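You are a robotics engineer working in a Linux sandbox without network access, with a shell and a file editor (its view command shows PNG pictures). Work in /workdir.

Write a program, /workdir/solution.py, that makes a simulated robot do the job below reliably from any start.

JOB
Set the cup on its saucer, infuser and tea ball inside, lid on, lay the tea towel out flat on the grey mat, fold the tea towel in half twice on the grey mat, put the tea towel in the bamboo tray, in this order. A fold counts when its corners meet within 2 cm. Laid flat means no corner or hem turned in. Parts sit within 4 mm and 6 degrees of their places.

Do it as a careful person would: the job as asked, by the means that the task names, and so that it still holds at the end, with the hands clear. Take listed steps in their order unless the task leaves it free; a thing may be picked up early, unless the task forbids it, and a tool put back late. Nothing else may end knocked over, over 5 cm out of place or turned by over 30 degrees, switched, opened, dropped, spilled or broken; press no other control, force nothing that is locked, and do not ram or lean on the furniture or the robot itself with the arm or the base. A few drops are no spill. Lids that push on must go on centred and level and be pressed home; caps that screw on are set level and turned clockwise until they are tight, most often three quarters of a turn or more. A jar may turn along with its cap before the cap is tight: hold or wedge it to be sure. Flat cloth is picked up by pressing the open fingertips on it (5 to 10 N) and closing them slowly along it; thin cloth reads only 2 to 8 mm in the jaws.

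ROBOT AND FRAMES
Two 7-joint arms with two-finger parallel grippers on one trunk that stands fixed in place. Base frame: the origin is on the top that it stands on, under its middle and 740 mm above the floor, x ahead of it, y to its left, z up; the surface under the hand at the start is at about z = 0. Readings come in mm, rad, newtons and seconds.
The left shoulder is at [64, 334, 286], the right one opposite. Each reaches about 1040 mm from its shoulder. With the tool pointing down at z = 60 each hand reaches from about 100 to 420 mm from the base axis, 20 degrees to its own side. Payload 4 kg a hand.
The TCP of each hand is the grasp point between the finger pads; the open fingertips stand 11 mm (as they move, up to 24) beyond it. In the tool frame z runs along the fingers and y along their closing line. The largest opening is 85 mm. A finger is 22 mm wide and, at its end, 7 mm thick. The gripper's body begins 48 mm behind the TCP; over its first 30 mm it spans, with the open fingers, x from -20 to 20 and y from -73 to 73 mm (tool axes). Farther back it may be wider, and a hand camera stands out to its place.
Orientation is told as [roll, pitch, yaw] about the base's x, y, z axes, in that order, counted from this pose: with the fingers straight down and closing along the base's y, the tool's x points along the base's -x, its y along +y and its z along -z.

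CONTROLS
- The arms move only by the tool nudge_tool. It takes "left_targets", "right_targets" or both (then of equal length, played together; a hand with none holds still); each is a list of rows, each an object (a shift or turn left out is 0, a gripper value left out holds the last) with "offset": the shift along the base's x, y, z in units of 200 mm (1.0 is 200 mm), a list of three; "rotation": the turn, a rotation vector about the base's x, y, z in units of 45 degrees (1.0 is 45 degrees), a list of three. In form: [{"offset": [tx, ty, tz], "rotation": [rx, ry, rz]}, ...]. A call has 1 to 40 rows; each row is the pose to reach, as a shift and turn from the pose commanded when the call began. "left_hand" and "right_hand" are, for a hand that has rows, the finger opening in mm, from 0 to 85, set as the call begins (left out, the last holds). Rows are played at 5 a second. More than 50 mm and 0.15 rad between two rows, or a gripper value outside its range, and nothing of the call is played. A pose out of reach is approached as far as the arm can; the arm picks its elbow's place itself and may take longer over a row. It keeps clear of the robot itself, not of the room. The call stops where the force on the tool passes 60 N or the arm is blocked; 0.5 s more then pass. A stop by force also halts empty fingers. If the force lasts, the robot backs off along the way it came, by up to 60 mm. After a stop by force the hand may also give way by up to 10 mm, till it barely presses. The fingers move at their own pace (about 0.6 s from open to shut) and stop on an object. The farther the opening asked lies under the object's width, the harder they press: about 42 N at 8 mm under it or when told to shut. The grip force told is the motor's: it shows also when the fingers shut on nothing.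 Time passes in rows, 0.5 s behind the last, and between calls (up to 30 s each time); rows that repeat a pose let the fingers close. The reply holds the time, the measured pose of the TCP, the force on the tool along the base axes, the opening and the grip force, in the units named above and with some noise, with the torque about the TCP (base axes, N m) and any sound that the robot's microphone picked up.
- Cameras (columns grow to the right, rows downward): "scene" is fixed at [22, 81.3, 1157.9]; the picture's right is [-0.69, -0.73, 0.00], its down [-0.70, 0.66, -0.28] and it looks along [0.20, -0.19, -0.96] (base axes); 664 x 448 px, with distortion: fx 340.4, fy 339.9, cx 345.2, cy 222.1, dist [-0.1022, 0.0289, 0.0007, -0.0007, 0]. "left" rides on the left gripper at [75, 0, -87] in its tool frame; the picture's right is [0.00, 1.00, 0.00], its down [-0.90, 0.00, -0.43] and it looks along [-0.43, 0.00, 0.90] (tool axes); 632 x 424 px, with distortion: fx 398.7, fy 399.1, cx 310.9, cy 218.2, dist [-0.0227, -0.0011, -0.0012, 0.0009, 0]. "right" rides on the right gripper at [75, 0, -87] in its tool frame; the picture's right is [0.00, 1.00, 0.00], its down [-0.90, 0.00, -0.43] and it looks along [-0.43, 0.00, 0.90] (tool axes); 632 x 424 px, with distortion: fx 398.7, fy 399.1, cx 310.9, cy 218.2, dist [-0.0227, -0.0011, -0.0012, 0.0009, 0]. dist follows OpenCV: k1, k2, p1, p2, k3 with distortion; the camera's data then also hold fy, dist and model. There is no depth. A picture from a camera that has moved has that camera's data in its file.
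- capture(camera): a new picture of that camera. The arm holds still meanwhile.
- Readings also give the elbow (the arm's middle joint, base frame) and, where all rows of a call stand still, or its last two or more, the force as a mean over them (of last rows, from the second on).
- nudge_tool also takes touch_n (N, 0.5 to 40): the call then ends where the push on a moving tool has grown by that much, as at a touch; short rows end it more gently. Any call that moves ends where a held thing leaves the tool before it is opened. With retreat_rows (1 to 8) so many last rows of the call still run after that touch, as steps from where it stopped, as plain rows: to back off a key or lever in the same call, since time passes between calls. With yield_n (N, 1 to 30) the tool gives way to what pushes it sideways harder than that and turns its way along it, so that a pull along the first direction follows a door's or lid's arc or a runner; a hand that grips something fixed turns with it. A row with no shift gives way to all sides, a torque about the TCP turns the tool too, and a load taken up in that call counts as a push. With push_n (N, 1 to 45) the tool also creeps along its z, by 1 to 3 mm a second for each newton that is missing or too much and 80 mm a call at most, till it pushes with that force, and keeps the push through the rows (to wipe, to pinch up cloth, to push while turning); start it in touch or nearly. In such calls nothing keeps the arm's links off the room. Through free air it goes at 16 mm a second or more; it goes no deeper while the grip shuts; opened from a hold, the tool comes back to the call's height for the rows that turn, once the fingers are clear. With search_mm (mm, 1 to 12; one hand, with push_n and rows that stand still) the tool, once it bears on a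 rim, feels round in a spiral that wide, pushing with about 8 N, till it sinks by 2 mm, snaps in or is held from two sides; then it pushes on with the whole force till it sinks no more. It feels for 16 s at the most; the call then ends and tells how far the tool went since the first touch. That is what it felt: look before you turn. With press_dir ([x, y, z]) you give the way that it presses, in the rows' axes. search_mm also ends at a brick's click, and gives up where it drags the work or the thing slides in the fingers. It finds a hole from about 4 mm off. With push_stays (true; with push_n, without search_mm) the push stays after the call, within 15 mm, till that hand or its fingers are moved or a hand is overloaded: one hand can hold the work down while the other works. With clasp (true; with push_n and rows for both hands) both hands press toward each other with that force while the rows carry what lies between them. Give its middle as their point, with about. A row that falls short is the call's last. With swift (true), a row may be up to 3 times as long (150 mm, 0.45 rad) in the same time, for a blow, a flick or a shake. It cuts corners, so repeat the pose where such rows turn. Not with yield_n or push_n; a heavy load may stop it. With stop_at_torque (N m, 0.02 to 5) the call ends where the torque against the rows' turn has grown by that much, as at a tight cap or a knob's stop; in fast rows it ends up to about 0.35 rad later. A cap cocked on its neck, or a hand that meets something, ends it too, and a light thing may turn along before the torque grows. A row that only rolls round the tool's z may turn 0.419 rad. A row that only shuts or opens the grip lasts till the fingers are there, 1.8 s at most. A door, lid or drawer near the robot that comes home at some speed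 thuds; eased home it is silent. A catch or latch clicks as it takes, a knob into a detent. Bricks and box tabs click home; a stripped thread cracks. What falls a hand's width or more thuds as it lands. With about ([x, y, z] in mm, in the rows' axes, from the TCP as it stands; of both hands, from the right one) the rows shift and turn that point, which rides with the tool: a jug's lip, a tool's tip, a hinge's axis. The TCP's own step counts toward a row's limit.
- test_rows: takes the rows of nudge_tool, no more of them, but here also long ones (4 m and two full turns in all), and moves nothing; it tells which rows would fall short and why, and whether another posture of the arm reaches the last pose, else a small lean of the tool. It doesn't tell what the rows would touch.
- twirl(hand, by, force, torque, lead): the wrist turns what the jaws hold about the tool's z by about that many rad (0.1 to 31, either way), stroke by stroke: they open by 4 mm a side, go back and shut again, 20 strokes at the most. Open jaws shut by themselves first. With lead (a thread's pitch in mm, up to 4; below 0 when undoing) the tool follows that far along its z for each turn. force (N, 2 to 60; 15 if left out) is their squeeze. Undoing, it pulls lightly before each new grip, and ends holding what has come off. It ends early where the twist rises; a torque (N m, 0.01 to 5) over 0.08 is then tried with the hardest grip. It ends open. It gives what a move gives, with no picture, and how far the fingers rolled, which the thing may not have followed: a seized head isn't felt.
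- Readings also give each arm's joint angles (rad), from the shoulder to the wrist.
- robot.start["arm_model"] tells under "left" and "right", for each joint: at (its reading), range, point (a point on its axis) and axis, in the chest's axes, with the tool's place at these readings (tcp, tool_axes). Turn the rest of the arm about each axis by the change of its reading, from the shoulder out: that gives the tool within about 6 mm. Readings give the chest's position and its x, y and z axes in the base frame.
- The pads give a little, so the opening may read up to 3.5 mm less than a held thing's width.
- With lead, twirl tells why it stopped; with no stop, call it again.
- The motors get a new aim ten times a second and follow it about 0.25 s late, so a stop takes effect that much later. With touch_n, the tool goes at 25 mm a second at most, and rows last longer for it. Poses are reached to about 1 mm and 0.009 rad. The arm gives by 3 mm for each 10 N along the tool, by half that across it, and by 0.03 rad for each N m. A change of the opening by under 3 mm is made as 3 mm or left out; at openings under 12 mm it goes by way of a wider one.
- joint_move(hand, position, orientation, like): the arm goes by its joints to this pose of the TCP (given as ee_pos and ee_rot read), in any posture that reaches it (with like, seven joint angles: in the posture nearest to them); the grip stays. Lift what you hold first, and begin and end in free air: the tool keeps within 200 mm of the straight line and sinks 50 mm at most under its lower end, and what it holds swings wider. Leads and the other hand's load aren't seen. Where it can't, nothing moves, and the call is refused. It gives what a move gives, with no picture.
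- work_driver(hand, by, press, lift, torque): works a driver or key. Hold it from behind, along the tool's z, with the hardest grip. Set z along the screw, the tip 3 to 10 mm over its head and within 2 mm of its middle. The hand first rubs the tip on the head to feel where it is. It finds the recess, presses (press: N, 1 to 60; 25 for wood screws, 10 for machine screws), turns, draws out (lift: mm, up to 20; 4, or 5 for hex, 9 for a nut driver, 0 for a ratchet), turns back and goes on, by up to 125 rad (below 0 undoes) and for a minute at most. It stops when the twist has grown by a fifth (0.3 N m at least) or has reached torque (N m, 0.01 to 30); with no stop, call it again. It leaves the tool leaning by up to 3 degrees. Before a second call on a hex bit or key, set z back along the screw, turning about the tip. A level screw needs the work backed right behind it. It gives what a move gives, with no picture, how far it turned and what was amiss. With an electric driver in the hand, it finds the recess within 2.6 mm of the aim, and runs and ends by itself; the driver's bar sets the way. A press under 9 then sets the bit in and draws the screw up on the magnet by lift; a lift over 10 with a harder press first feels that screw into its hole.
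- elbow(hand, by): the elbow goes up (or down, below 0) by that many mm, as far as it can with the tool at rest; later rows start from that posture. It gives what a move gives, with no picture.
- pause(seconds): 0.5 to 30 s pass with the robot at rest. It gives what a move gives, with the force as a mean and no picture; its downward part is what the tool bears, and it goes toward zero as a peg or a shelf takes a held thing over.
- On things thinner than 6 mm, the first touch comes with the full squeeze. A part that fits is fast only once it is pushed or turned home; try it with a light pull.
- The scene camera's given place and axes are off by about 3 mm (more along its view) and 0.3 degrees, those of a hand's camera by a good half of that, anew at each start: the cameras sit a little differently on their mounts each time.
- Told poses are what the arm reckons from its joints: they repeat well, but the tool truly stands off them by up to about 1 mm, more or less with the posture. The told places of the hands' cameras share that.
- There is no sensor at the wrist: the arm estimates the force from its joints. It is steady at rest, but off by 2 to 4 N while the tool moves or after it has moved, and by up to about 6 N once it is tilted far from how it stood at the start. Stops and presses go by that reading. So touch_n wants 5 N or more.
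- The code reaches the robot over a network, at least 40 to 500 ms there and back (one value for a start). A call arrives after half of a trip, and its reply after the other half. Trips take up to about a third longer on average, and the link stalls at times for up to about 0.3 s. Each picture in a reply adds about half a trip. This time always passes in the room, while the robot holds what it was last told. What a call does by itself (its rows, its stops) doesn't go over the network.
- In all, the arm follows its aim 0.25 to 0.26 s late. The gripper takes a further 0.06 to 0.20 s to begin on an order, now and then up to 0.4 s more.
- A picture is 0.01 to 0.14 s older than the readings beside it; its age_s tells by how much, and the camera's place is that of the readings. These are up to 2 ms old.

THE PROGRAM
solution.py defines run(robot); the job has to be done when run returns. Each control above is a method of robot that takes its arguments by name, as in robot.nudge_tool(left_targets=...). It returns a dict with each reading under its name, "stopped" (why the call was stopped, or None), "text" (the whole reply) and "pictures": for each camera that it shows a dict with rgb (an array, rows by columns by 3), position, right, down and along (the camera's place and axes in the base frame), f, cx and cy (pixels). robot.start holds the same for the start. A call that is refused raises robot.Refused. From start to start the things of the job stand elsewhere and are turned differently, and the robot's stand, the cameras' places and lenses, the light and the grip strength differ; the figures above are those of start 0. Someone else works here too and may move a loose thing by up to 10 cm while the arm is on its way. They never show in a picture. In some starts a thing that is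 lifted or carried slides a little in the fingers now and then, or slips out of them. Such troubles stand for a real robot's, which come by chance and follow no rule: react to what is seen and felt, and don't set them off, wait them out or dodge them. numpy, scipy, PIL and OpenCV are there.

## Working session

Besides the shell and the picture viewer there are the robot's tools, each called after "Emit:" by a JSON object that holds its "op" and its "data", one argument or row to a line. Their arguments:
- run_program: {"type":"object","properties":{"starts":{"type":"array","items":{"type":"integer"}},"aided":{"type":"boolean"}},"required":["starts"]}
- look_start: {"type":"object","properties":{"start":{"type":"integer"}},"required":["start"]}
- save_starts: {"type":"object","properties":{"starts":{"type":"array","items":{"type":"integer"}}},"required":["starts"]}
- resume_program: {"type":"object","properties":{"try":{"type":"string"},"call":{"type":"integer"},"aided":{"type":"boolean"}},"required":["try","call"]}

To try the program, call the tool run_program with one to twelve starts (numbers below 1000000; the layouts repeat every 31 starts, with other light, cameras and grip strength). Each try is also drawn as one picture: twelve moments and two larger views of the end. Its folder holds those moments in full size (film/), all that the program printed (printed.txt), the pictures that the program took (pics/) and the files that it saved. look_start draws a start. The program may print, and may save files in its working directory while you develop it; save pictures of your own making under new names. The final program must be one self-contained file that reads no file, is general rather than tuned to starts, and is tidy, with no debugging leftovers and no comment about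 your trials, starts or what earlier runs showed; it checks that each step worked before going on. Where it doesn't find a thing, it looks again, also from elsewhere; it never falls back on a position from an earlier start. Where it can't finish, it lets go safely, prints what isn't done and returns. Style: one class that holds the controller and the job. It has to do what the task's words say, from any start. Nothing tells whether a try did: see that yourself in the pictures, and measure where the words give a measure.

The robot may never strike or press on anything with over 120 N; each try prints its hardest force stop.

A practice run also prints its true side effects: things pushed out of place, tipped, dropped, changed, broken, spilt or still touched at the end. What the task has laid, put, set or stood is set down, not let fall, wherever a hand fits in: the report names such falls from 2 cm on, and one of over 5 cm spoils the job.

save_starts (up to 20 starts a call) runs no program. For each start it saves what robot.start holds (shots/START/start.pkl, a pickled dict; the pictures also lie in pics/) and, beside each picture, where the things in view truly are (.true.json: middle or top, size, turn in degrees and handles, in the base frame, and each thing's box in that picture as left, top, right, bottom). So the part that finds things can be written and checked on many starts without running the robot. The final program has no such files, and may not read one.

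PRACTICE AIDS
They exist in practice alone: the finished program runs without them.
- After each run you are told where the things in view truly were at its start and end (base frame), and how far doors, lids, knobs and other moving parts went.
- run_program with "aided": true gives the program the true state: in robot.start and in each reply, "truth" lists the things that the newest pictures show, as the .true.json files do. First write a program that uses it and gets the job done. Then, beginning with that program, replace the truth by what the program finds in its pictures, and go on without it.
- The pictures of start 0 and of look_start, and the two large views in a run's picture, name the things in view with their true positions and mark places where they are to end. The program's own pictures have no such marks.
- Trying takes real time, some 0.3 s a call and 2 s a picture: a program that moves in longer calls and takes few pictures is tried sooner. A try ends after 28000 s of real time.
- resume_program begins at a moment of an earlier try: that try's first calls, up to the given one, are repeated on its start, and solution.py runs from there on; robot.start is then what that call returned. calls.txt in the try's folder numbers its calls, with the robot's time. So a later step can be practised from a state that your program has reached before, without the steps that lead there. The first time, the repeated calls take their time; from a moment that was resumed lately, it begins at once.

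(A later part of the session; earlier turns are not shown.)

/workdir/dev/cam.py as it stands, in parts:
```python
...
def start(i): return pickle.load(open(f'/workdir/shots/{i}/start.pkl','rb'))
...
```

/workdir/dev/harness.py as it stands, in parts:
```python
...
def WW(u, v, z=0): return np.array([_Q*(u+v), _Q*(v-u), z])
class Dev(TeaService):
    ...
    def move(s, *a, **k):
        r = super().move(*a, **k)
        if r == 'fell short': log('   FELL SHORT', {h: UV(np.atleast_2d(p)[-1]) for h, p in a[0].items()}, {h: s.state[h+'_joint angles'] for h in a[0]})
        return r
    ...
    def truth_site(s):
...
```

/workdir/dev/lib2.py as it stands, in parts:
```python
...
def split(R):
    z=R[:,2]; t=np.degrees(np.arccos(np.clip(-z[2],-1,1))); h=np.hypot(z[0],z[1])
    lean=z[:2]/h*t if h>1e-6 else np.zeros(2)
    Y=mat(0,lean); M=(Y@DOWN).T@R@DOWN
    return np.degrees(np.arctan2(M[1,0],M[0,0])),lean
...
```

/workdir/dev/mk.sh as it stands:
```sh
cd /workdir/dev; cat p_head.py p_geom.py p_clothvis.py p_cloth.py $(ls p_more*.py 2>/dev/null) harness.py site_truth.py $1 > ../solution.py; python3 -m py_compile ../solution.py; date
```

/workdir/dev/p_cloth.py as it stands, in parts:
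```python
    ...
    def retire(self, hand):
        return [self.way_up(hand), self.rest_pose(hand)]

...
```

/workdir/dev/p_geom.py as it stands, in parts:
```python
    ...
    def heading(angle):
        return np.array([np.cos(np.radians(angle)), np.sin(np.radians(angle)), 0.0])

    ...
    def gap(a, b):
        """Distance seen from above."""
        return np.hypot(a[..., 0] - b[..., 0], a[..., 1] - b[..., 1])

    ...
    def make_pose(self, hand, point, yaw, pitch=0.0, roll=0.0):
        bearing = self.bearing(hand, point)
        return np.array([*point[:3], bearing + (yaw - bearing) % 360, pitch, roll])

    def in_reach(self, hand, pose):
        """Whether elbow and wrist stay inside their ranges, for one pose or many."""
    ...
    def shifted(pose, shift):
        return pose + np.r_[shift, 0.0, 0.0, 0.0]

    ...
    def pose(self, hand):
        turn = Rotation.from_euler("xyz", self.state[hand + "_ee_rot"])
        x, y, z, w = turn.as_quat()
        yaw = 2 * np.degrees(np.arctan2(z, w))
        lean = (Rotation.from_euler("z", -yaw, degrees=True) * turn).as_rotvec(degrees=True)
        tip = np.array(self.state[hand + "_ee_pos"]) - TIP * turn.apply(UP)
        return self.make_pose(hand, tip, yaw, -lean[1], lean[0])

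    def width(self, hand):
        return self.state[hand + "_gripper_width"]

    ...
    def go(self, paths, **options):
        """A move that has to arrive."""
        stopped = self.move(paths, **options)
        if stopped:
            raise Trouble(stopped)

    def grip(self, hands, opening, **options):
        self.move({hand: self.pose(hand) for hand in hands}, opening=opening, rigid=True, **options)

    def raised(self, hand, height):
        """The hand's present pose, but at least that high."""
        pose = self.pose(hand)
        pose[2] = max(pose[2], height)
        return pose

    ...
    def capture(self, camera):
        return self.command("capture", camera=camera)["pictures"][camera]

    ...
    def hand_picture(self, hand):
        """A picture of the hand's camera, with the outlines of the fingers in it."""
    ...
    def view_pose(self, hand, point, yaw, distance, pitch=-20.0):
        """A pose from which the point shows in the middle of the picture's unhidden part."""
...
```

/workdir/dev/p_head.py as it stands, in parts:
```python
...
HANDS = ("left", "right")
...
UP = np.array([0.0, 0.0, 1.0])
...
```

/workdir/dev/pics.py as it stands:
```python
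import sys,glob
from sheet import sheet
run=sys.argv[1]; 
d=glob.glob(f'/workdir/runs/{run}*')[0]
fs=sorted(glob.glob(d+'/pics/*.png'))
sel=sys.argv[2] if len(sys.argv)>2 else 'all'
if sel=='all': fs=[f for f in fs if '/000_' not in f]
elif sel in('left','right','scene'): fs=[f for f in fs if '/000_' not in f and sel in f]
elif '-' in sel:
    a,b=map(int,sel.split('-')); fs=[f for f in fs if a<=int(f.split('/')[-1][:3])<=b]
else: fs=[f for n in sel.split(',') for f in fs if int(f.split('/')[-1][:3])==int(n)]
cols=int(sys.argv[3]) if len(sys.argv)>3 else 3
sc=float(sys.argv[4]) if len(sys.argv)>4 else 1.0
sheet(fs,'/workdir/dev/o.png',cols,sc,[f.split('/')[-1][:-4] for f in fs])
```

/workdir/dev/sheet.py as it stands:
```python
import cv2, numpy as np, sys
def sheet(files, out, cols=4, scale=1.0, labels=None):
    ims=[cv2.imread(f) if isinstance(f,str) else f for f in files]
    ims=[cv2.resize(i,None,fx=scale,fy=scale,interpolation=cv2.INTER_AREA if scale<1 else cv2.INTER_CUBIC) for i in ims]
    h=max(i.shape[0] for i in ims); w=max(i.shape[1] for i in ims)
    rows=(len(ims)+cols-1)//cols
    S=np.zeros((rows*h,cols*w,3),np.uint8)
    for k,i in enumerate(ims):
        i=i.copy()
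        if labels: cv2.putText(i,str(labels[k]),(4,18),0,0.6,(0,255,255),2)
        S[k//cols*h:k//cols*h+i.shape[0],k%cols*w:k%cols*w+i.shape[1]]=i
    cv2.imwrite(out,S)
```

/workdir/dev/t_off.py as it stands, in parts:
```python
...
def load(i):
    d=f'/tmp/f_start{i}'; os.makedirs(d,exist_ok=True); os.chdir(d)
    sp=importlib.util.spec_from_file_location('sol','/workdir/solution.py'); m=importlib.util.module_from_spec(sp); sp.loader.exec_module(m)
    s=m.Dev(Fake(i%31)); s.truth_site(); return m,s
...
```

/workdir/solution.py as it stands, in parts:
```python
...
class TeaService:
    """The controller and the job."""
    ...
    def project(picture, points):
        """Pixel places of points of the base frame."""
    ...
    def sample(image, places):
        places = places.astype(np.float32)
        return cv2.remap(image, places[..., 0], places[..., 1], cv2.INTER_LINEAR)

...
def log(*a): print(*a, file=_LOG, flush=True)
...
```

View /workdir/dev/o.png

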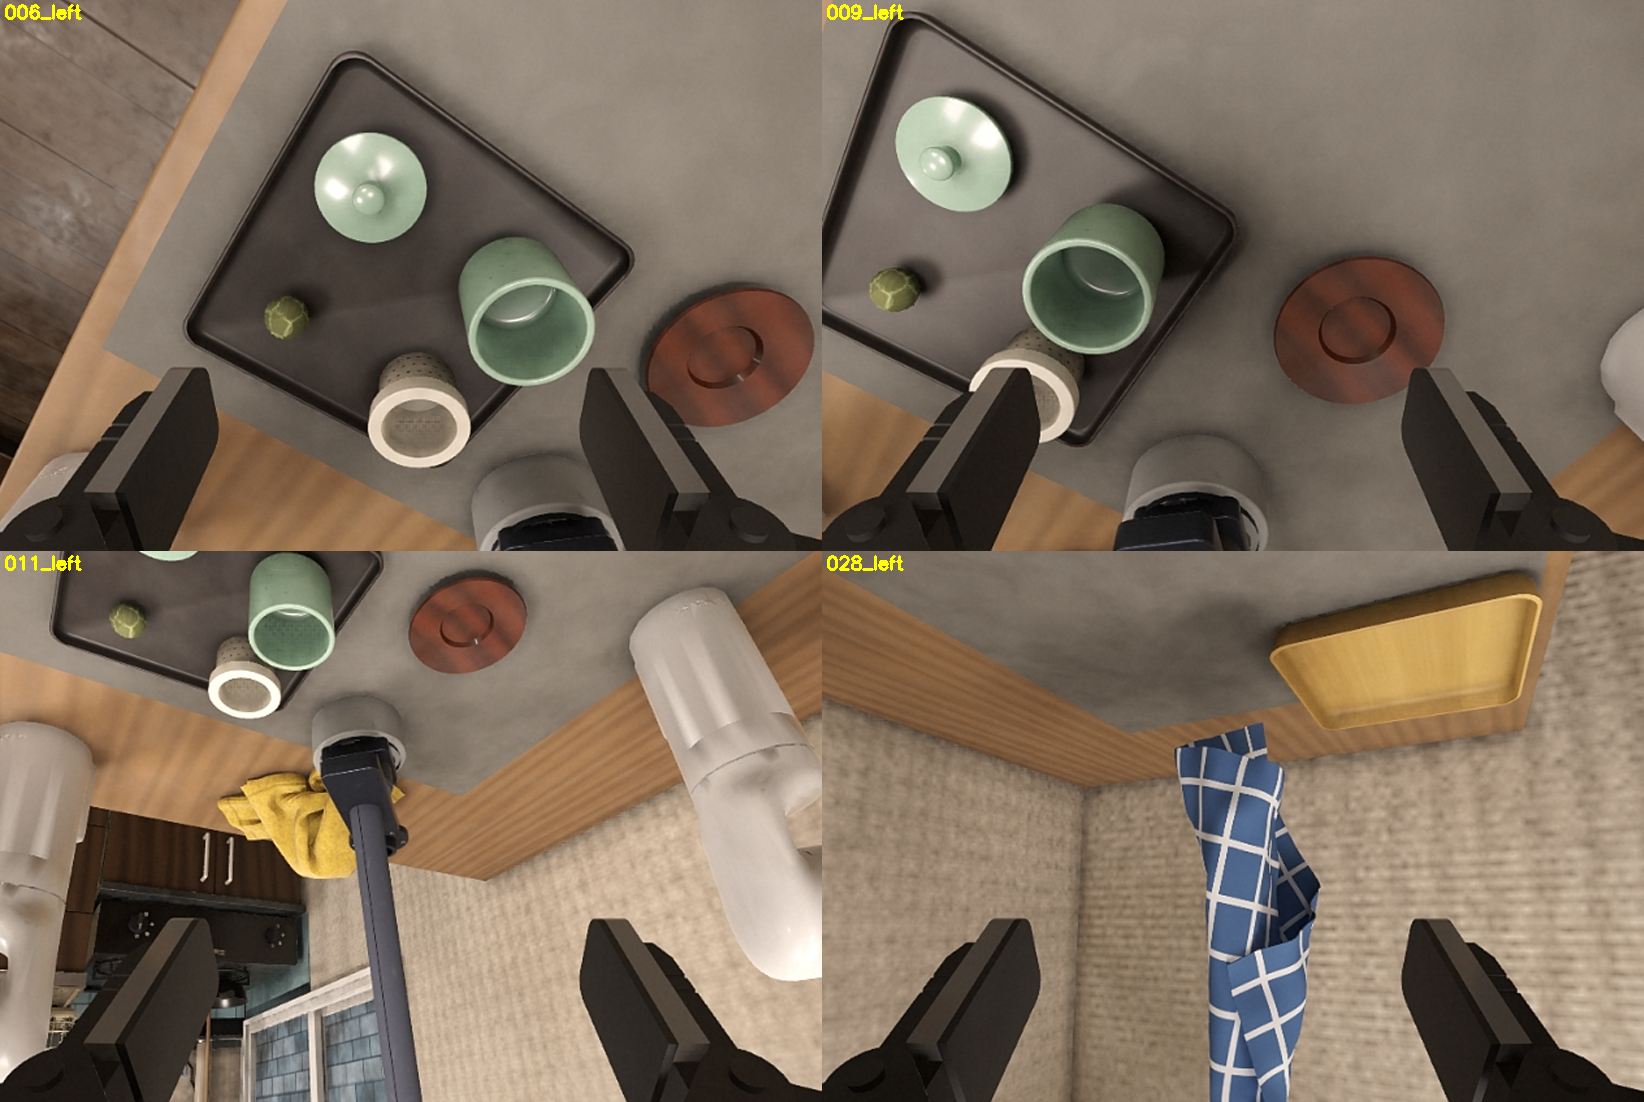

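```bash
cd /workdir/dev; cat > y1.py <<'E'
def T(s,n):
    s.capture('scene'); return s.things[n]
def mv(s,name,target,gz,op,lift,yaw=165,pitch=12,shut=0,stop=None):
    x=s.things[name]; p=np.array(x['centre']); p[2]=gz
    g=s.make_pose('left',p,yaw,pitch)
    s.go({'left':[s.raised('left',150),s.view_pose('left',p,yaw,200,-10)]},opening=85); s.capture('left')
    s.go({'left':[s.shifted(g,90*UP),s.shifted(g,30*UP)]},opening=op)
    print(name,s.move({'left':g},step=10,touch_n=6)); s.grip(['left'],shut,hold=1); print('w',s.width('left')); s.capture('left')
    t=np.array(s.things[target]['centre']); t[2]=gz+lift
    h=s.make_pose('left',t,yaw,pitch)
    s.go({'left':[s.shifted(g,lift*UP),s.shifted(h,75*s.heading(yaw)*0+0*UP)]},step=25); s.capture('left')
    r=s.move({'left':s.shifted(h,-(stop or lift)*UP)},step=4,touch_n=5); print(r and r[:40],s.pose('left'),s.state['left_wrist_force']); s.capture('left')
    s.grip(['left'],op); s.go({'left':s.shifted(s.pose('left'),70*UP)}); s.go({'left':s.view_pose('left',t*[1,1,0]+60*UP,yaw,240,-10)},opening=85); s.capture('left'); print(s.things[name])
def experiment(s):
    s.truth_site(); s.capture('scene')
    s.go({'right':s.retire('right')})
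    c=np.array([190,70,30.])
    for yaw,pitch in ((150,42),(185,45)):
        s.go({'left':[s.raised('left',250),s.view_pose('left',c,yaw,290,pitch)]}); s.capture('left')
    s.go({'left':[s.raised('left',200),s.view_pose('left',np.array(s.things['wooden saucer']['centre']),170,230,30)]}); s.capture('left')
    s.go({'left':[s.raised('left',200)]})
    mv(s,'tall tea cup','wooden saucer',42,80,30)
    mv(s,'tea infuser','tall tea cup',41,76,95)
    mv(s,'tea ball','tea infuser',13,44,115,stop=30)
    mv(s,'tea cup lid','tea infuser',22,36,120)
    s.go({'left':[s.view_pose('left',np.array(s.things['tall tea cup']['centre']),170,260,40)]}); s.capture('left')
E
bash mk.sh y1.py
```

```text
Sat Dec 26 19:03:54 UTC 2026
```

Emit:
{"op": "run_program", "data": {
  "starts": [0],
  "aided": true
}}

```text
start 0: the program ran to its end; ended at 107 s after 67 calls; force stops 0; side effects: none; picture: runs/064_start0/film.png
truly, at the start (base frame, mm): wooden saucer middle [119.0, -125.0, 8.0], turned -147.0 degrees; tall tea cup middle [198.0, 8.0, 39.0], turned 46.0 degrees; tea infuser middle [132.0, 72.0, 29.0], turned 46.0 degrees; tea ball middle [198.0, 140.0, 16.0], turned 46.0 degrees; tea cup lid middle [264.0, 76.0, 19.0], turned 46.0 degrees; tea towel middle [538.0, -618.0, 17.0], its own corners [[635.0, -722.0, 1.0], [507.0, -663.0, 5.0], [463.0, -480.0, 1.0], [614.0, -582.0, 1.0]], 25% lying open; grey mat top [301.0, -223.0, 0.0], turned 135.0 degrees; towel basket top [657.0, -372.0, 4.0], turned 135.0 degrees; bamboo tray middle [657.0, -372.0, 14.0], turned 135.0 degrees
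truly, at the end (base frame, mm): wooden saucer middle [119.0, -125.0, 8.0], turned -147.0 degrees; tall tea cup middle [120.0, -126.0, 40.0], turned 46.0 degrees; tea infuser middle [121.0, -126.0, 61.0], turned 46.0 degrees; tea cup lid middle [121.0, -126.0, 94.0], turned 48.0 degrees; tea towel middle [538.0, -618.0, 17.0], its own corners [[635.0, -722.0, 1.0], [507.0, -663.0, 5.0], [463.0, -480.0, 1.0], [614.0, -582.0, 1.0]], 25% lying open; grey mat top [301.0, -223.0, 0.0], turned 135.0 degrees; towel basket top [657.0, -372.0, 4.0], turned 135.0 degrees; black tray middle [197.0, 72.0, 7.0], turned 136.0 degrees; bamboo tray middle [657.0, -372.0, 14.0], turned 135.0 degrees
tall tea cup None
w 60.9
None [ 119.4 -125.4   43.4  164.9   12.    -0.2] [-2.3, 0.7, 2.0]
{'name': 'tall tea cup', 'centre': [120.0, -126.0, 40.0], 'size': [61.0, 59.0, 70.0], 'yaw': 46.0, 'tilt': 0, 'foot_top_z': [5.0, 75.0]}
tea infuser None
w 58.8
stopped in row 18 (left hand): the force [ 120.6 -126.4   74.   165.1   12.     0.1] [-1.2, -1.5, 0.4]
{'name': 'tea infuser', 'centre': [120.0, -126.0, 61.0], 'size': [59.0, 59.0, 49.0], 'yaw': 46.0, 'tilt': 0, 'foot_top_z': [37.0, 86.0]}
tea ball None
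w 23.5
None [ 120.4 -126.1   97.8  164.9   12.     0.2] [-1.8, 0.1, 0.0]
{'name': 'tea ball', 'centre': [121.0, -118.0, 54.0], 'size': [26.0, 26.0, 24.0], 'yaw': 25.0, 'tilt': 75, 'foot_top_z': [34.0, 73.0]}
tea cup lid None
w 16.3
stopped in row 14 (left hand): the force [ 120.3 -126.6   96.5  165.    11.8    0.2] [1.0, 1.7, -0.6]
{'name': 'tea cup lid', 'centre': [121.0, -126.0, 94.0], 'size': [60.0, 60.0, 30.0], 'yaw': 48.0, 'tilt': 0, 'foot_top_z': [79.0, 109.0]}
```

```bash
cd /workdir/dev; python3 pics.py 064 left 4 0.75; cat ../runs/064_start0/log.txt | cut -c1-220 | grep -v cap | sed -n 5,60p
```

```text
#7 t=16.9  L[222.5  30.7  92.2] tw246 [30. -0.] w85.3 F[-1  0 -2]
#9 t=19.5  L[222.3  29.7 199.4] tw246 [30. -0.] w85.3 F[-1  1 -3]
#10 t=21.6  L[121.1 138.5 115.5] tw233 [-10.   1.] w85.3 F[-2  1  1]
#12 t=24.0  L[135.2 145.9  72.1] tw232 [12. -1.] w80.2 F[-1 -1  0]
#13 t=26.8  L[134.5 145.5  42.7] tw232 [12.  0.] w80.2 F[1 0 0]
#14 t=28.9  L[134.5 145.6  42.7] tw232 [12.  0.] w60.9 F[1 1 0]
#16 t=32.0  L[172.   -4.5  71.6] tw248 [12.  0.] w60.9 F[0 0 0]
#18 t=34.9  L[173.1  -4.2  43.4] tw247 [12. -0.] w60.9 F[-2  1  2]
#20 t=37.1  L[173.2  -4.3  43.4] tw247 [12. -0.] w79.9 F[-2  0  0]
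#21 t=38.3  L[172.8  -3.7 112.4] tw247 [12.  0.] w79.9 F[-1  0  0]
#22 t=39.7  L[167.   -7.5 173.2] tw249 [-10.   0.] w85.3 F[-1 -1  1]
#24 t=42.1  L[ 29.8 137.3 113.5] tw242 [-10.   0.] w85.3 F[-1 -1  0]
#26 t=44.4  L[ 42.8 144.1  71.6] tw239 [12. -0.] w76.2 F[ 0 -1  2]
#27 t=46.5  L[ 43.  144.8  40.4] tw239 [12. -0.] w76.2 F[-2  1  0]
#28 t=48.6  L[ 42.7 144.2  41. ] tw239 [12.  0.] w58.8 F[-1  1  0]
#30 t=52.2  L[173.6  -4.9 135.8] tw248 [12. -0.] w58.8 F[ 1 -1 -1]
#32 t=57.0  L[174.6  -4.1  74. ] tw248 [12.  0.] w58.8 F[-1 -2  0] stopped in row 18 (left hand): the force on the tool changed by as much as was asked; the 
#34 t=58.9  L[174.6  -4.1  74. ] tw248 [12.  0.] w76.2 F[-1 -2  0]
#35 t=60.0  L[173.9  -3.4 144.3] tw248 [12.  0.] w76.2 F[ 0 -1  0]
#36 t=61.4  L[169.2  -7.7 172.2] tw248 [-10.   0.] w84.7 F[-1  0  1]
#38 t=64.2  L[ 38.2 229.2  87.9] tw221 [-4. -5.] w84.7 F[ 1 -2 -2]
#40 t=66.4  L[ 41.1 239.1  42.9] tw219 [12. -0.] w43.9 F[1 0 1]
#41 t=68.3  L[ 41.6 239.1  12.6] tw219 [12. -0.] w43.9 F[-1  0  0]
#42 t=70.4  L[ 41.5 239.2  12.5] tw219 [12. -0.] w23.5 F[-1  0  0]
#44 t=75.0  L[174.1  -4.4 128. ] tw247 [12.  0.] w23.5 F[0 0 0]
#46 t=77.8  L[174.2  -4.   97.8] tw247 [12.  0.] w23.5 F[-2  0  0]
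#48 t=79.4  L[174.4  -4.2  98.3] tw247 [12.  0.] w43.9 F[-2  0  0]
#49 t=80.8  L[173.8  -4.3 168.4] tw247 [12.  0.] w43.5 F[-1  1 -1]
#50 t=82.4  L[169.  -7. 173.] tw249 [-10.  -0.] w85.3 F[0 2 1]
#52 t=85.0  L[119.7 233.2  95.4] tw218 [-10.   0.] w85.3 F[-1 -1  1]
#54 t=87.2  L[133.6 240.2  51.7] tw216 [12. -0.] w36.4 F[ 0 -3  0]
#55 t=89.2  L[132.8 240.8  22.1] tw216 [12.  0.] w36.4 F[ 0 -1  2]
#56 t=90.6  L[133.  240.8  22.3] tw216 [12.  0.] w16.3 F[ 0 -1  2]
#58 t=94.8  L[173.8  -5.2 142.1] tw248 [12.  0.] w16.3 F[ 1 -2 -1]
#60 t=98.8  L[174.6  -4.4  96.5] tw248 [12.  0.] w16.3 F[ 1  2 -1] stopped in row 14 (left hand): the force on the tool changed by as much as was asked; the 
#62 t=100.6  L[173.6  -4.4  96.6] tw248 [12.  0.] w35.7 F[ 1  1 -1]
#63 t=101.8  L[174.1  -3.8 166.8] tw247 [12.  0.] w35.7 F[ 0  0 -1]
#64 t=103.1  L[168.8  -8.2 172.9] tw248 [-10.   0.] w85.3 F[0 1 0]
#66 t=106.7  L[255.5  53.3 125.9] tw242 [40. -0.] w85.3 F[-1  2  0]
real 176
```

View /workdir/dev/o.png

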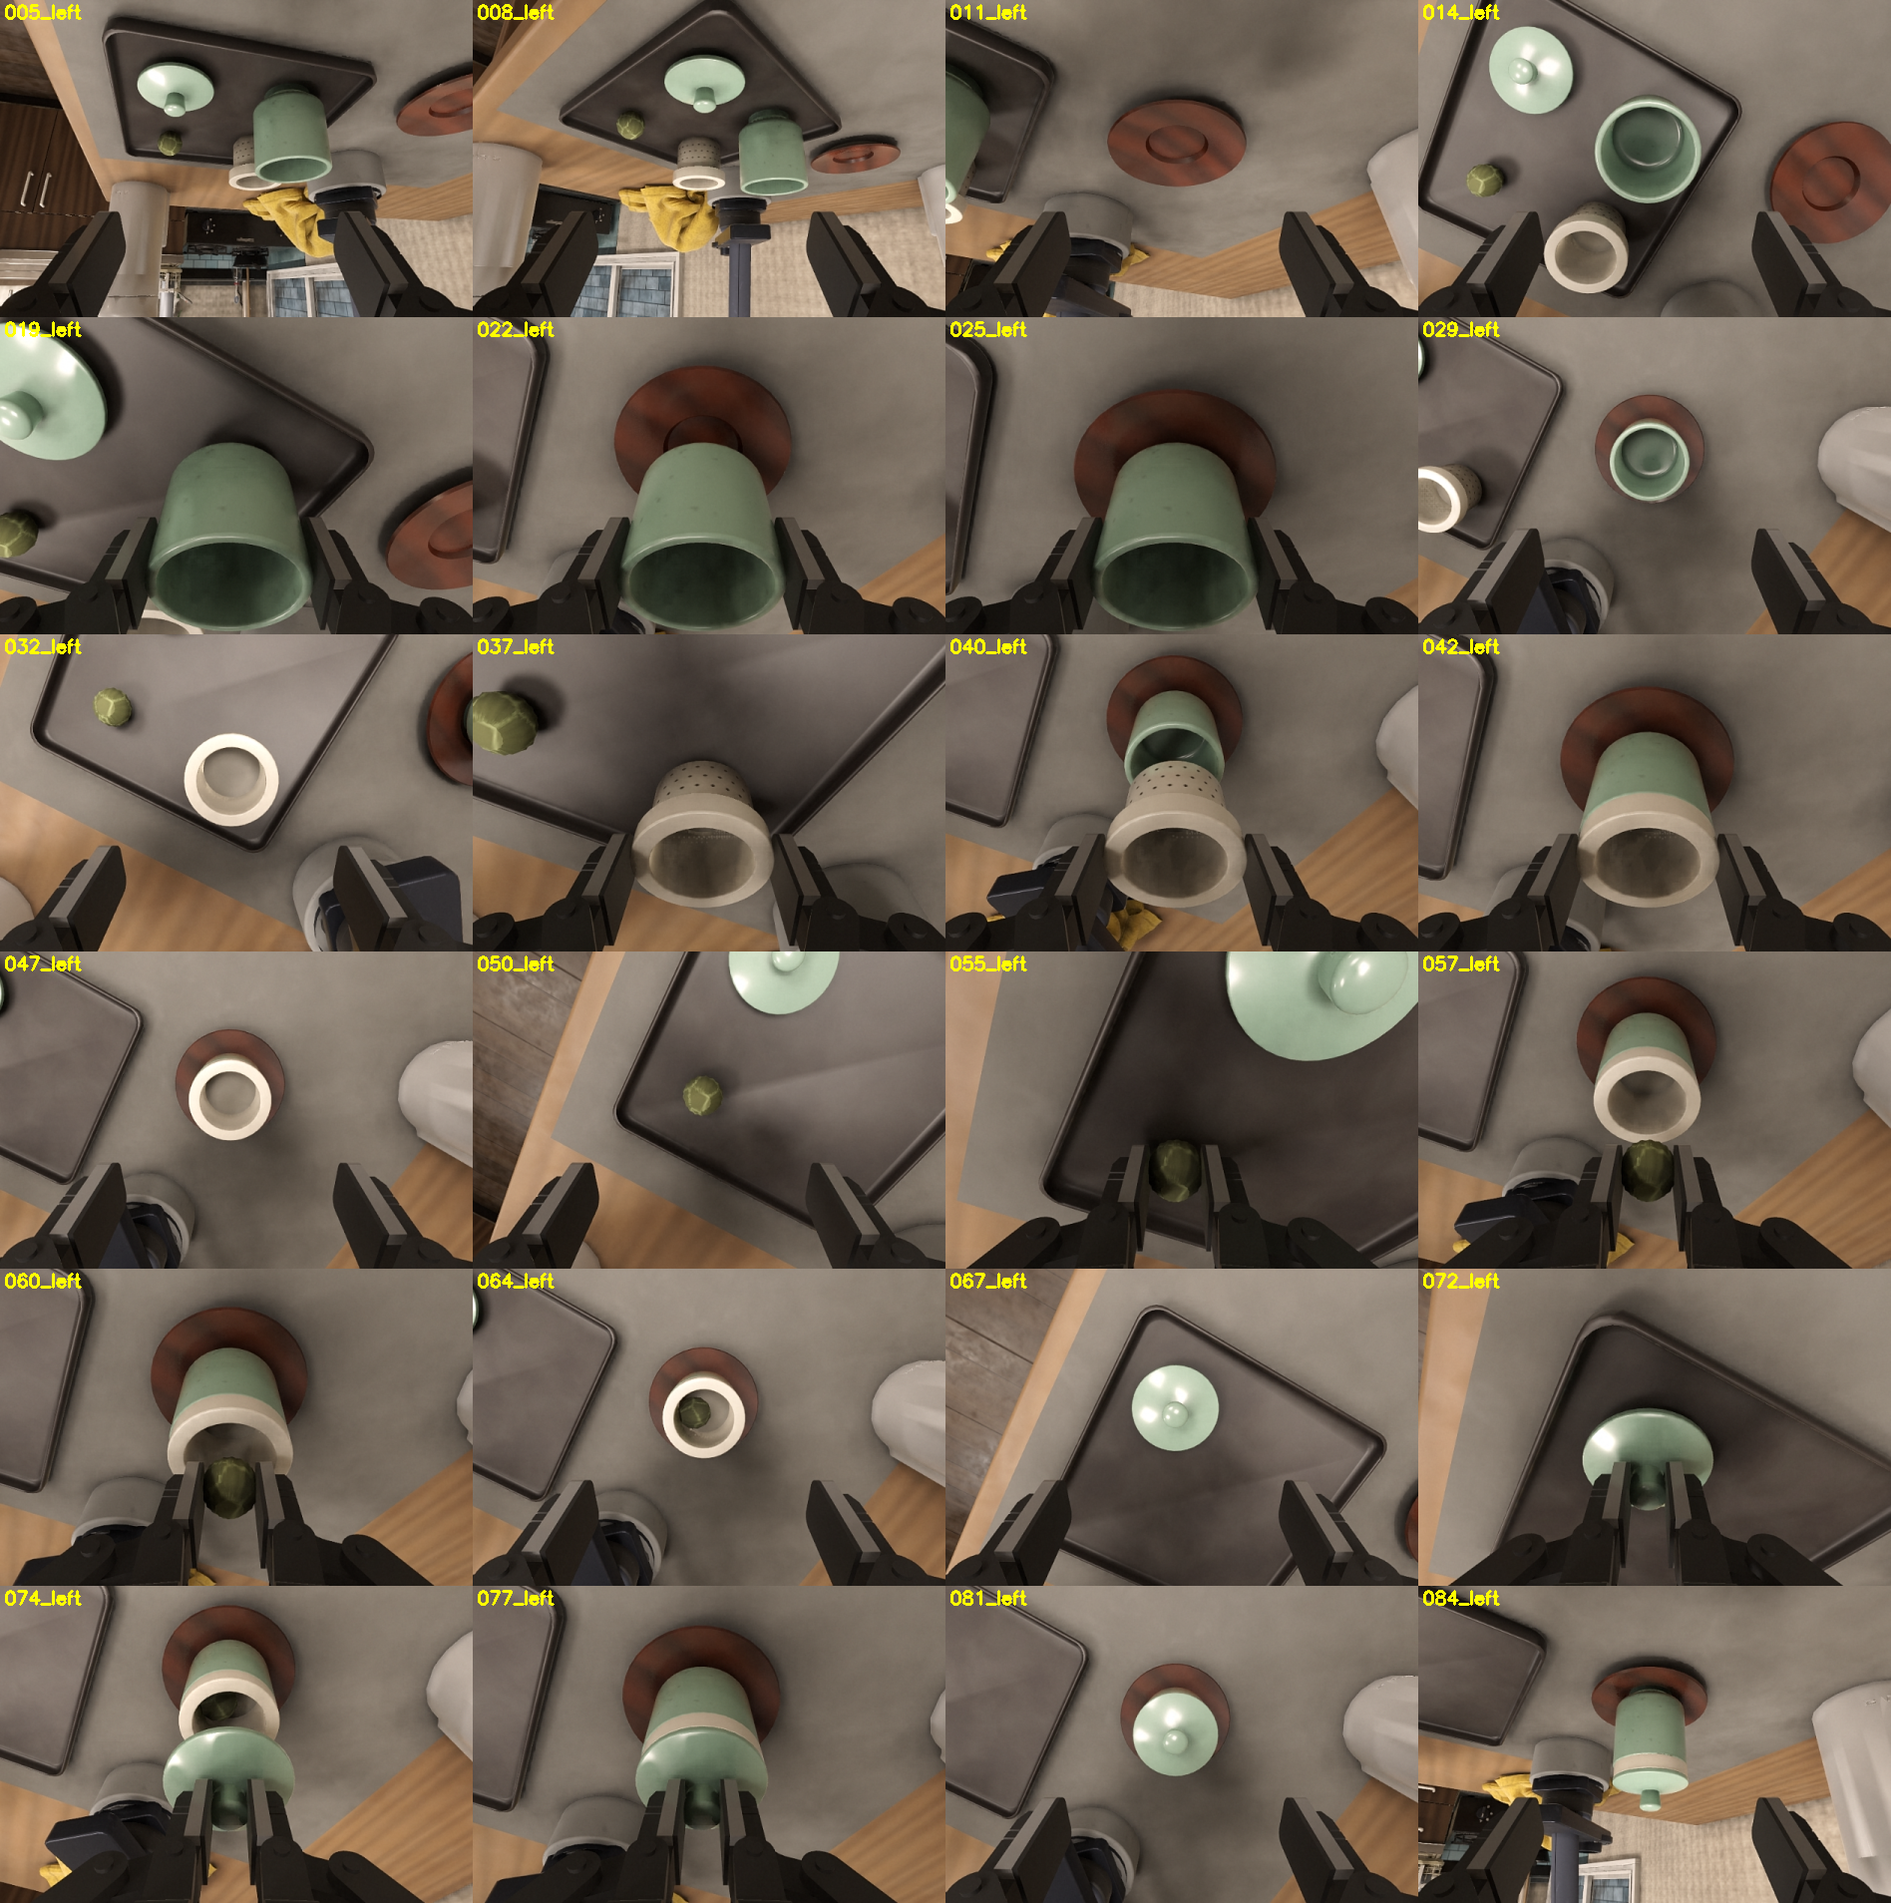

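```bash
cd /workdir/dev; cat ../runs/064_start0/pics/014_left.json | head -c 700; echo; cat > t_ring.py <<'E'
import json,cv2,numpy as np,importlib.util,os,sys
os.makedirs('/tmp/f_start0',exist_ok=True); os.chdir('/tmp/f_start0')
sp=importlib.util.spec_from_file_location('sol','/workdir/solution.py'); m=importlib.util.module_from_spec(sp); sp.loader.exec_module(m)
S=m.TeaService.__new__(m.TeaService)
def pic(run,n,cam='left'):
    b=f'/workdir/runs/{run}/pics/{n:03d}_{cam}'
    j=json.load(open(b+'.json')); p={k:(np.array(v) if isinstance(v,list) else v) for k,v in j.items()}
    p['rgb']=cv2.imread(b+'.png')[:,:,::-1].copy(); return p
E
python3 - <<'E'
import sys; sys.path.insert(0,'/workdir/dev')
from t_ring import *
from sheet import sheet
p=pic('064_start0',14); print(p.keys())
# (r,z) edge maps, summed over views
sets={'saucer':([119,-125],[11,14,22,25,29,47,84],(0,20),(15,58)),
 'cup':([198,8],[5,8,14,19],(58,82),(20,36)),
 'infuser':([132,72],[8,14,32,37],(38,60),(16,34)),
 'lid':([264,76],[5,8,14,67,72],(4,36),(4,36))}
ims=[]
for name,(c,ns,zr,rr) in sets.items():
    zs=np.arange(*zr,.25); rs=np.arange(*rr,.1); tot=0
    th=np.radians(np.arange(0,360,4)); d=np.stack([np.cos(th),np.sin(th),0*th],1)
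    for n in ns:
        p=pic('064_start0',n); im=np.log(cv2.GaussianBlur(p['rgb'].astype(np.float32),(0,0),.7)+15)
        best=np.zeros((len(zs),len(rs)))
        for iz,z in enumerate(zs):
            b=0
            for dx in (-1,-.5,0,.5,1):
              for dy in (-1,-.5,0,.5,1):
                P=np.r_[c[0]+dx,c[1]+dy,z]+rs[:,None,None]*d
                a=S.sample(im,S.project(p,P+.5*d)); bb=S.sample(im,S.project(p,P-.5*d))
                b=np.maximum(b,np.sqrt(np.linalg.norm(a-bb,axis=-1)).mean(1))
            best[iz]=b
        tot=tot+best
    tot/=len(ns)
    from scipy.ndimage import maximum_filter
    pk=np.argwhere((tot==maximum_filter(tot,(17,21))))
    pk=sorted(pk,key=lambda q:-tot[tuple(q)])[:4]
    print(name,[(round(rs[j],1),zs[i],round(tot[i,j],2)) for i,j in pk])
E
```

```text
{"position": [237.0, -1.4, 238.0], "right": [-0.2664, -0.9639, 0.0031], "down": [-0.9272, 0.2572, 0.2723], "along": [-0.2632, 0.0696, -0.9622], "f": 398.7, "cx": 310.9, "cy": 218.2, "fy": 399.1, "dist": [-0.0227, -0.0011, -0.0012, 0.0009, 0], "model": "radial", "age_s": 0.026}
dict_keys(['position', 'right', 'down', 'along', 'f', 'cx', 'cy', 'fy', 'dist', 'model', 'age_s', 'rgb'])
saucer [(np.float64(53.8), np.float64(15.25), np.float64(0.4)), (np.float64(22.3), np.float64(10.75), np.float64(0.38)), (np.float64(50.5), np.float64(13.5), np.float64(0.36)), (np.float64(25.5), np.float64(11.25), np.float64(0.35))]
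cup [(np.float64(28.0), np.float64(75.0), np.float64(0.58)), (np.float64(25.2), np.float64(73.75), np.float64(0.48)), (np.float64(30.9), np.float64(76.0), np.float64(0.46)), (np.float64(32.9), np.float64(58.25), np.float64(0.33))]
infuser [(np.float64(31.8), np.float64(53.5), np.float64(0.47)), (np.float64(29.8), np.float64(56.75), np.float64(0.46)), (np.float64(20.9), np.float64(56.0), np.float64(0.43)), (np.float64(26.0), np.float64(53.5), np.float64(0.42))]
lid [(np.float64(32.6), np.float64(14.0), np.float64(0.53)), (np.float64(28.3), np.float64(14.0), np.float64(0.47)), (np.float64(9.2), np.float64(33.75), np.float64(0.42)), (np.float64(6.6), np.float64(33.5), np.float64(0.41))]
```

```bash
cd /workdir/dev; python3 - <<'E'
import sys; sys.path.insert(0,'/workdir/dev')
from t_ring import *
from scipy.optimize import minimize
from sheet import sheet
sets=[('saucer',[119,-125],[11,22,25,29,47,64,84],[(52,14),(22,10)]),
 ('cup',[198,8],[5,8,14,19],[(30,73),(26.5,73)]),
 ('cup2',[120,-126],[25,29,40],[(30,74),(26.5,74)]),
 ('infuser',[132,72],[8,14,32,37],[(29.5,53),(22,53)]),
 ('infuser2',[120.5,-126],[42,47,57,64,74],[(29.5,86),(22,86)]),
 ('lid',[264,76],[5,8,14,67,72],[(30,13),(8,31)]),
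 ('lid2',[121,-126],[77,81,84],[(30,88),(8,106)])]
th=np.radians(np.arange(0,360,3)); d=np.stack([np.cos(th),np.sin(th),0*th],1); draw={}
for name,c,ns,rings in sets:
    ps=[pic('064_start0',n) for n in ns]; ims=[np.log(cv2.GaussianBlur(p['rgb'].astype(np.float32),(0,0),.7)+15) for p in ps]
    for r,z in rings:
        def f(q,dl):
            P=(q[:3]+q[3]*d)[None]
            return -np.mean([np.sqrt(np.linalg.norm(S.sample(im,S.project(p,P+dl*d))-S.sample(im,S.project(p,P-dl*d)),axis=-1)).mean() for p,im in zip(ps,ims)])
        q=np.r_[c,z,r].astype(float)
        for dl in (1.2,.5):
            o=minimize(f,q,args=(dl,),method='Nelder-Mead',options=dict(initial_simplex=np.r_[q[None],q+np.eye(4)*dl],xatol=.02)); q=o.x
        print(name,np.round(q-[*c,0,0],2),round(-o.fun,2))
        for n,p in zip(ns,ps):
            im=draw.setdefault(n,cv2.resize(p['rgb'][:,:,::-1],None,fx=2,fy=2,interpolation=cv2.INTER_CUBIC))
            for u in S.project(p,q[:3]+q[3]*d)[::2]: cv2.circle(im,tuple(np.round((u+.5)*2-.5).astype(int).tolist()),1,(255,0,255),-1)
sheet([draw[n][100:800,300:1000] for n in (14,19,22,40,72,74)],'/workdir/dev/o.png',3,.8)
E
```

```text
saucer [-0.8  3.1 13.7 52.6] 0.56
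saucer [ 1.3  2.8 11.  23.6] 0.37
cup [-1.5  0.8 74.  28.1] 0.57
cup [-1.6  0.9 73.9 28.1] 0.57
cup2 [-1.8  3.4 76.5 28. ] 0.64
cup2 [-1.8  3.4 76.5 28. ] 0.64
infuser [ 0.2  2.7 54.4 29.6] 0.75
infuser [ 0.1  2.8 54.3 21.7] 0.62
infuser2 [ 0.1  2.5 87.2 29.6] 0.8
infuser2 [-0.1  2.5 87.  21.6] 0.79
lid [ 0.6  3.7 14.1 30.2] 0.8
lid [ 1.2  3.5 33.1  8.2] 0.53
lid2 [-0.3  2.4 89.8 30.2] 0.65
lid2 [ -0.1   1.9 109.7   7.7] 0.47
```

View /workdir/dev/o.png

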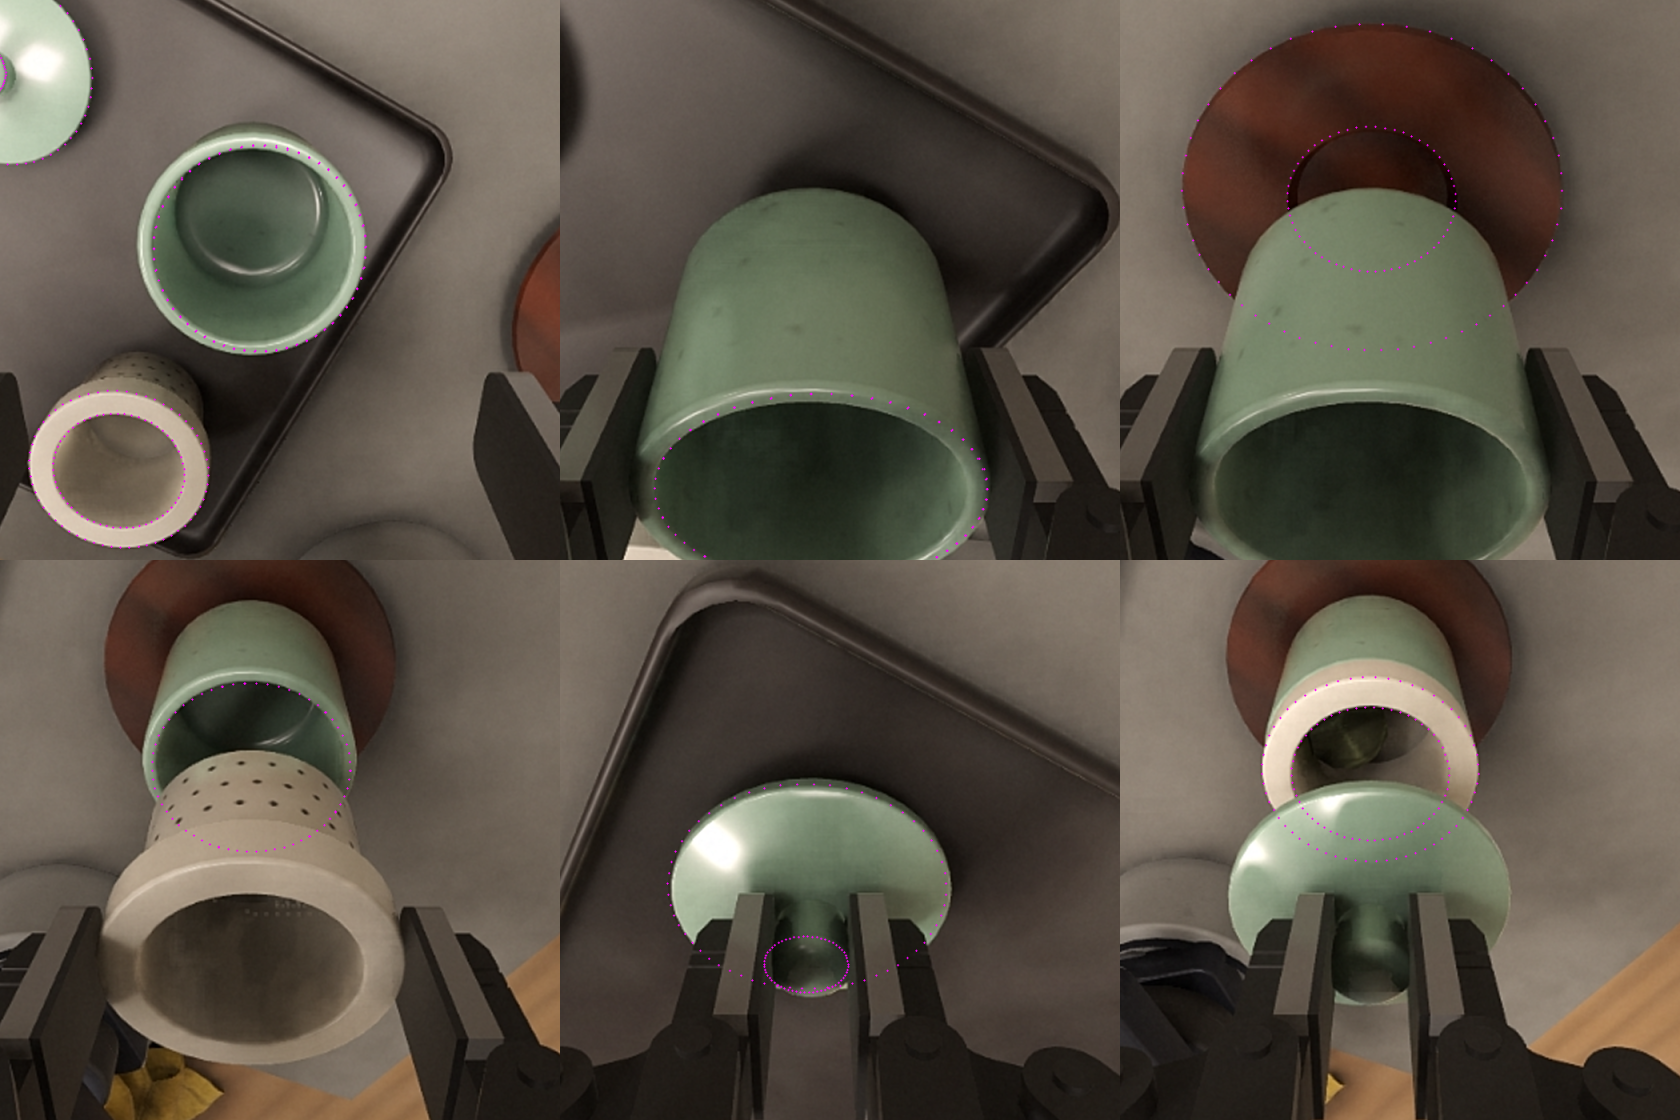

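```bash
cd /workdir/dev; cat > y2.py <<'E'
G={'tall tea cup':(36,80,5,'wooden saucer',15,28),'tea infuser':(35,76,37,'tall tea cup',75,24),'tea ball':(6.5,46,83,'tea infuser',86,22),'tea cup lid':(16,40,79,'tea infuser',86,34)}
def snap(s,tag,cam='left'):
    p=s.hand_picture(cam) if cam!='scene' else s.capture('scene')
    pickle.dump(dict(p=p,things=dict(s.things),pose=s.pose('left'),w=s.width('left')),open(f'd{s.n:03d}_{tag}.pkl','wb'))
def mv(s,name):
    gz,op,seat,target,ttop,hov=G[name]
    x=s.things[name]; p=np.array(x['centre']); foot,top=x['foot_top_z']
    def gp(p):
        for pitch in range(10,30,2):
            for yaw in (165,150,135):
                g=s.make_pose('left',np.r_[p[:2],foot+gz+11*np.sin(np.radians(pitch))],yaw,pitch)
                if s.in_reach('left',g): return g
    g=gp(p)
    for k in range(3):
        h=g.copy(); h[2]=top+30
        s.go({'left':[s.raised('left',150),np.r_[h[:2],150,h[3:]],h]},opening=op); snap(s,'pick_'+name.split()[-1])
        s.capture('scene'); q=np.array(s.things[name]['centre'])
        if s.gap(p,q)<2: break
        print('MOVED',name,p,q); p=q; g=gp(p)
    r=s.move({'left':g},step=10,touch_n=6); s.grip(['left'],0,hold=1); w=s.width('left')
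    t=np.array(s.things[target]['centre']); hz=g[2]-foot+ttop+hov
    h=np.r_[t[:2],hz,g[3:]]
    r=s.move({'left':[np.r_[g[:2],hz,g[3:]],np.r_[175,0,hz,g[3:]],h]},step=25); snap(s,'place_'+name.split()[-1])
    if r: print('CARRY',name,r)
    s.capture('scene'); q=np.array(s.things[target]['centre']); c=np.array(s.things[name]['centre'])
    if s.gap(q,t)>2: print('MOVED target',target,t,q); s.go({'left':np.r_[q[:2],h[2:]]},step=25); h[:2]=q[:2]
    log('INHAND',name,c-s.pose('left')[:3]+g[:3]-p,s.things[name]['tilt'])
    e=h.copy(); e[2]=g[2]-foot+seat
    s.go({'left':s.shifted(e,(ttop-seat+5 if name!='tea ball' else 8)*UP)},step=15,rigid=True)
    r=s.move({'left':s.shifted(e,-4*UP)},step=4,touch_n=5,rigid=True); log('SEAT',name,s.pose('left')[:3]-e[:3],bool(r),w,s.width('left'))
    s.grip(['left'],op); s.go({'left':[s.shifted(s.pose('left'),50*UP),s.view_pose('left',np.r_[q[:2],70],165,240,-12)]}); snap(s,'check_'+name.split()[-1])
def experiment(s):
    s.truth_site(); s.site=WW(390,110)
    s.move({h:s.retire(h) for h in HANDS}); snap(s,'scene','scene')
    s.move({'left':s.view_pose('left',WW(390,110),135,570,-20)}); snap(s,'site')
    s.move({'left':s.view_pose('left',np.array([140,30,20.]),165,440,-12),'right':s.view_pose('right',WW(690,80),180,530,-12)}); snap(s,'far','right'); snap(s,'tea')
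    for n in G: mv(s,n)
E
bash mk.sh y2.py; python3 - <<'E'
import sys; sys.path.insert(0,'/workdir/dev')
import numpy as np,pickle
for i in range(31):
    s=pickle.load(open(f'/workdir/shots/{i}/start.pkl','rb'))
    print(i,*[np.median(s['pictures'][c]['rgb'][:250].reshape(-1,3),0).astype(int) for c in('left','right')],end=' | ')
E
```

```text
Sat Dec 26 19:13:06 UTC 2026
0 [136 124 106] [103  92  87] | 1 [159 149 129] [127 132 129] | 2 [115 100  84] [107  88  76] | 3 [124 106  88] [153 145 132] | 4 [124 114  88] [107  90  78] | 5 [132 119 102] [111  99 100] | 6 [135 123 103] [119 109  96] | 7 [109  97  81] [106  92  82] | 8 [121 113 104] [110  94  90] | 9 [114 104  86] [114  98  80] | 10 [143 132 107] [114 103  88] | 11 [131 122 109] [120 110 103] | 12 [125 119 105] [106  92  89] | 13 [117 105  81] [139 115  98] | 14 [149 147 132] [129 110  98] | 15 [121 105  86] [108  93  81] | 16 [132 124 103] [134 114 104] | 17 [145 132 113] [125 110  98] | 18 [113 100  89] [101  87  84] | 19 [131 116 103] [109  91  97] | 20 [170 144 121] [127 104  85] | 21 [116 105  86] [105  91  82] | 22 [118 104  90] [112  94  85] | 23 [127 128 123] [135 119 118] | 24 [135 127 114] [103  86  75] | 25 [134 127 108] [96 84 78] | 26 [132 125 112] [112  99  89] | 27 [127 111  96] [108  93  86] | 28 [131 117 102] [127 115 103] | 29 [132 119 103] [119 109 100] | 30 [127 110  97] [108 101  99] | 
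```

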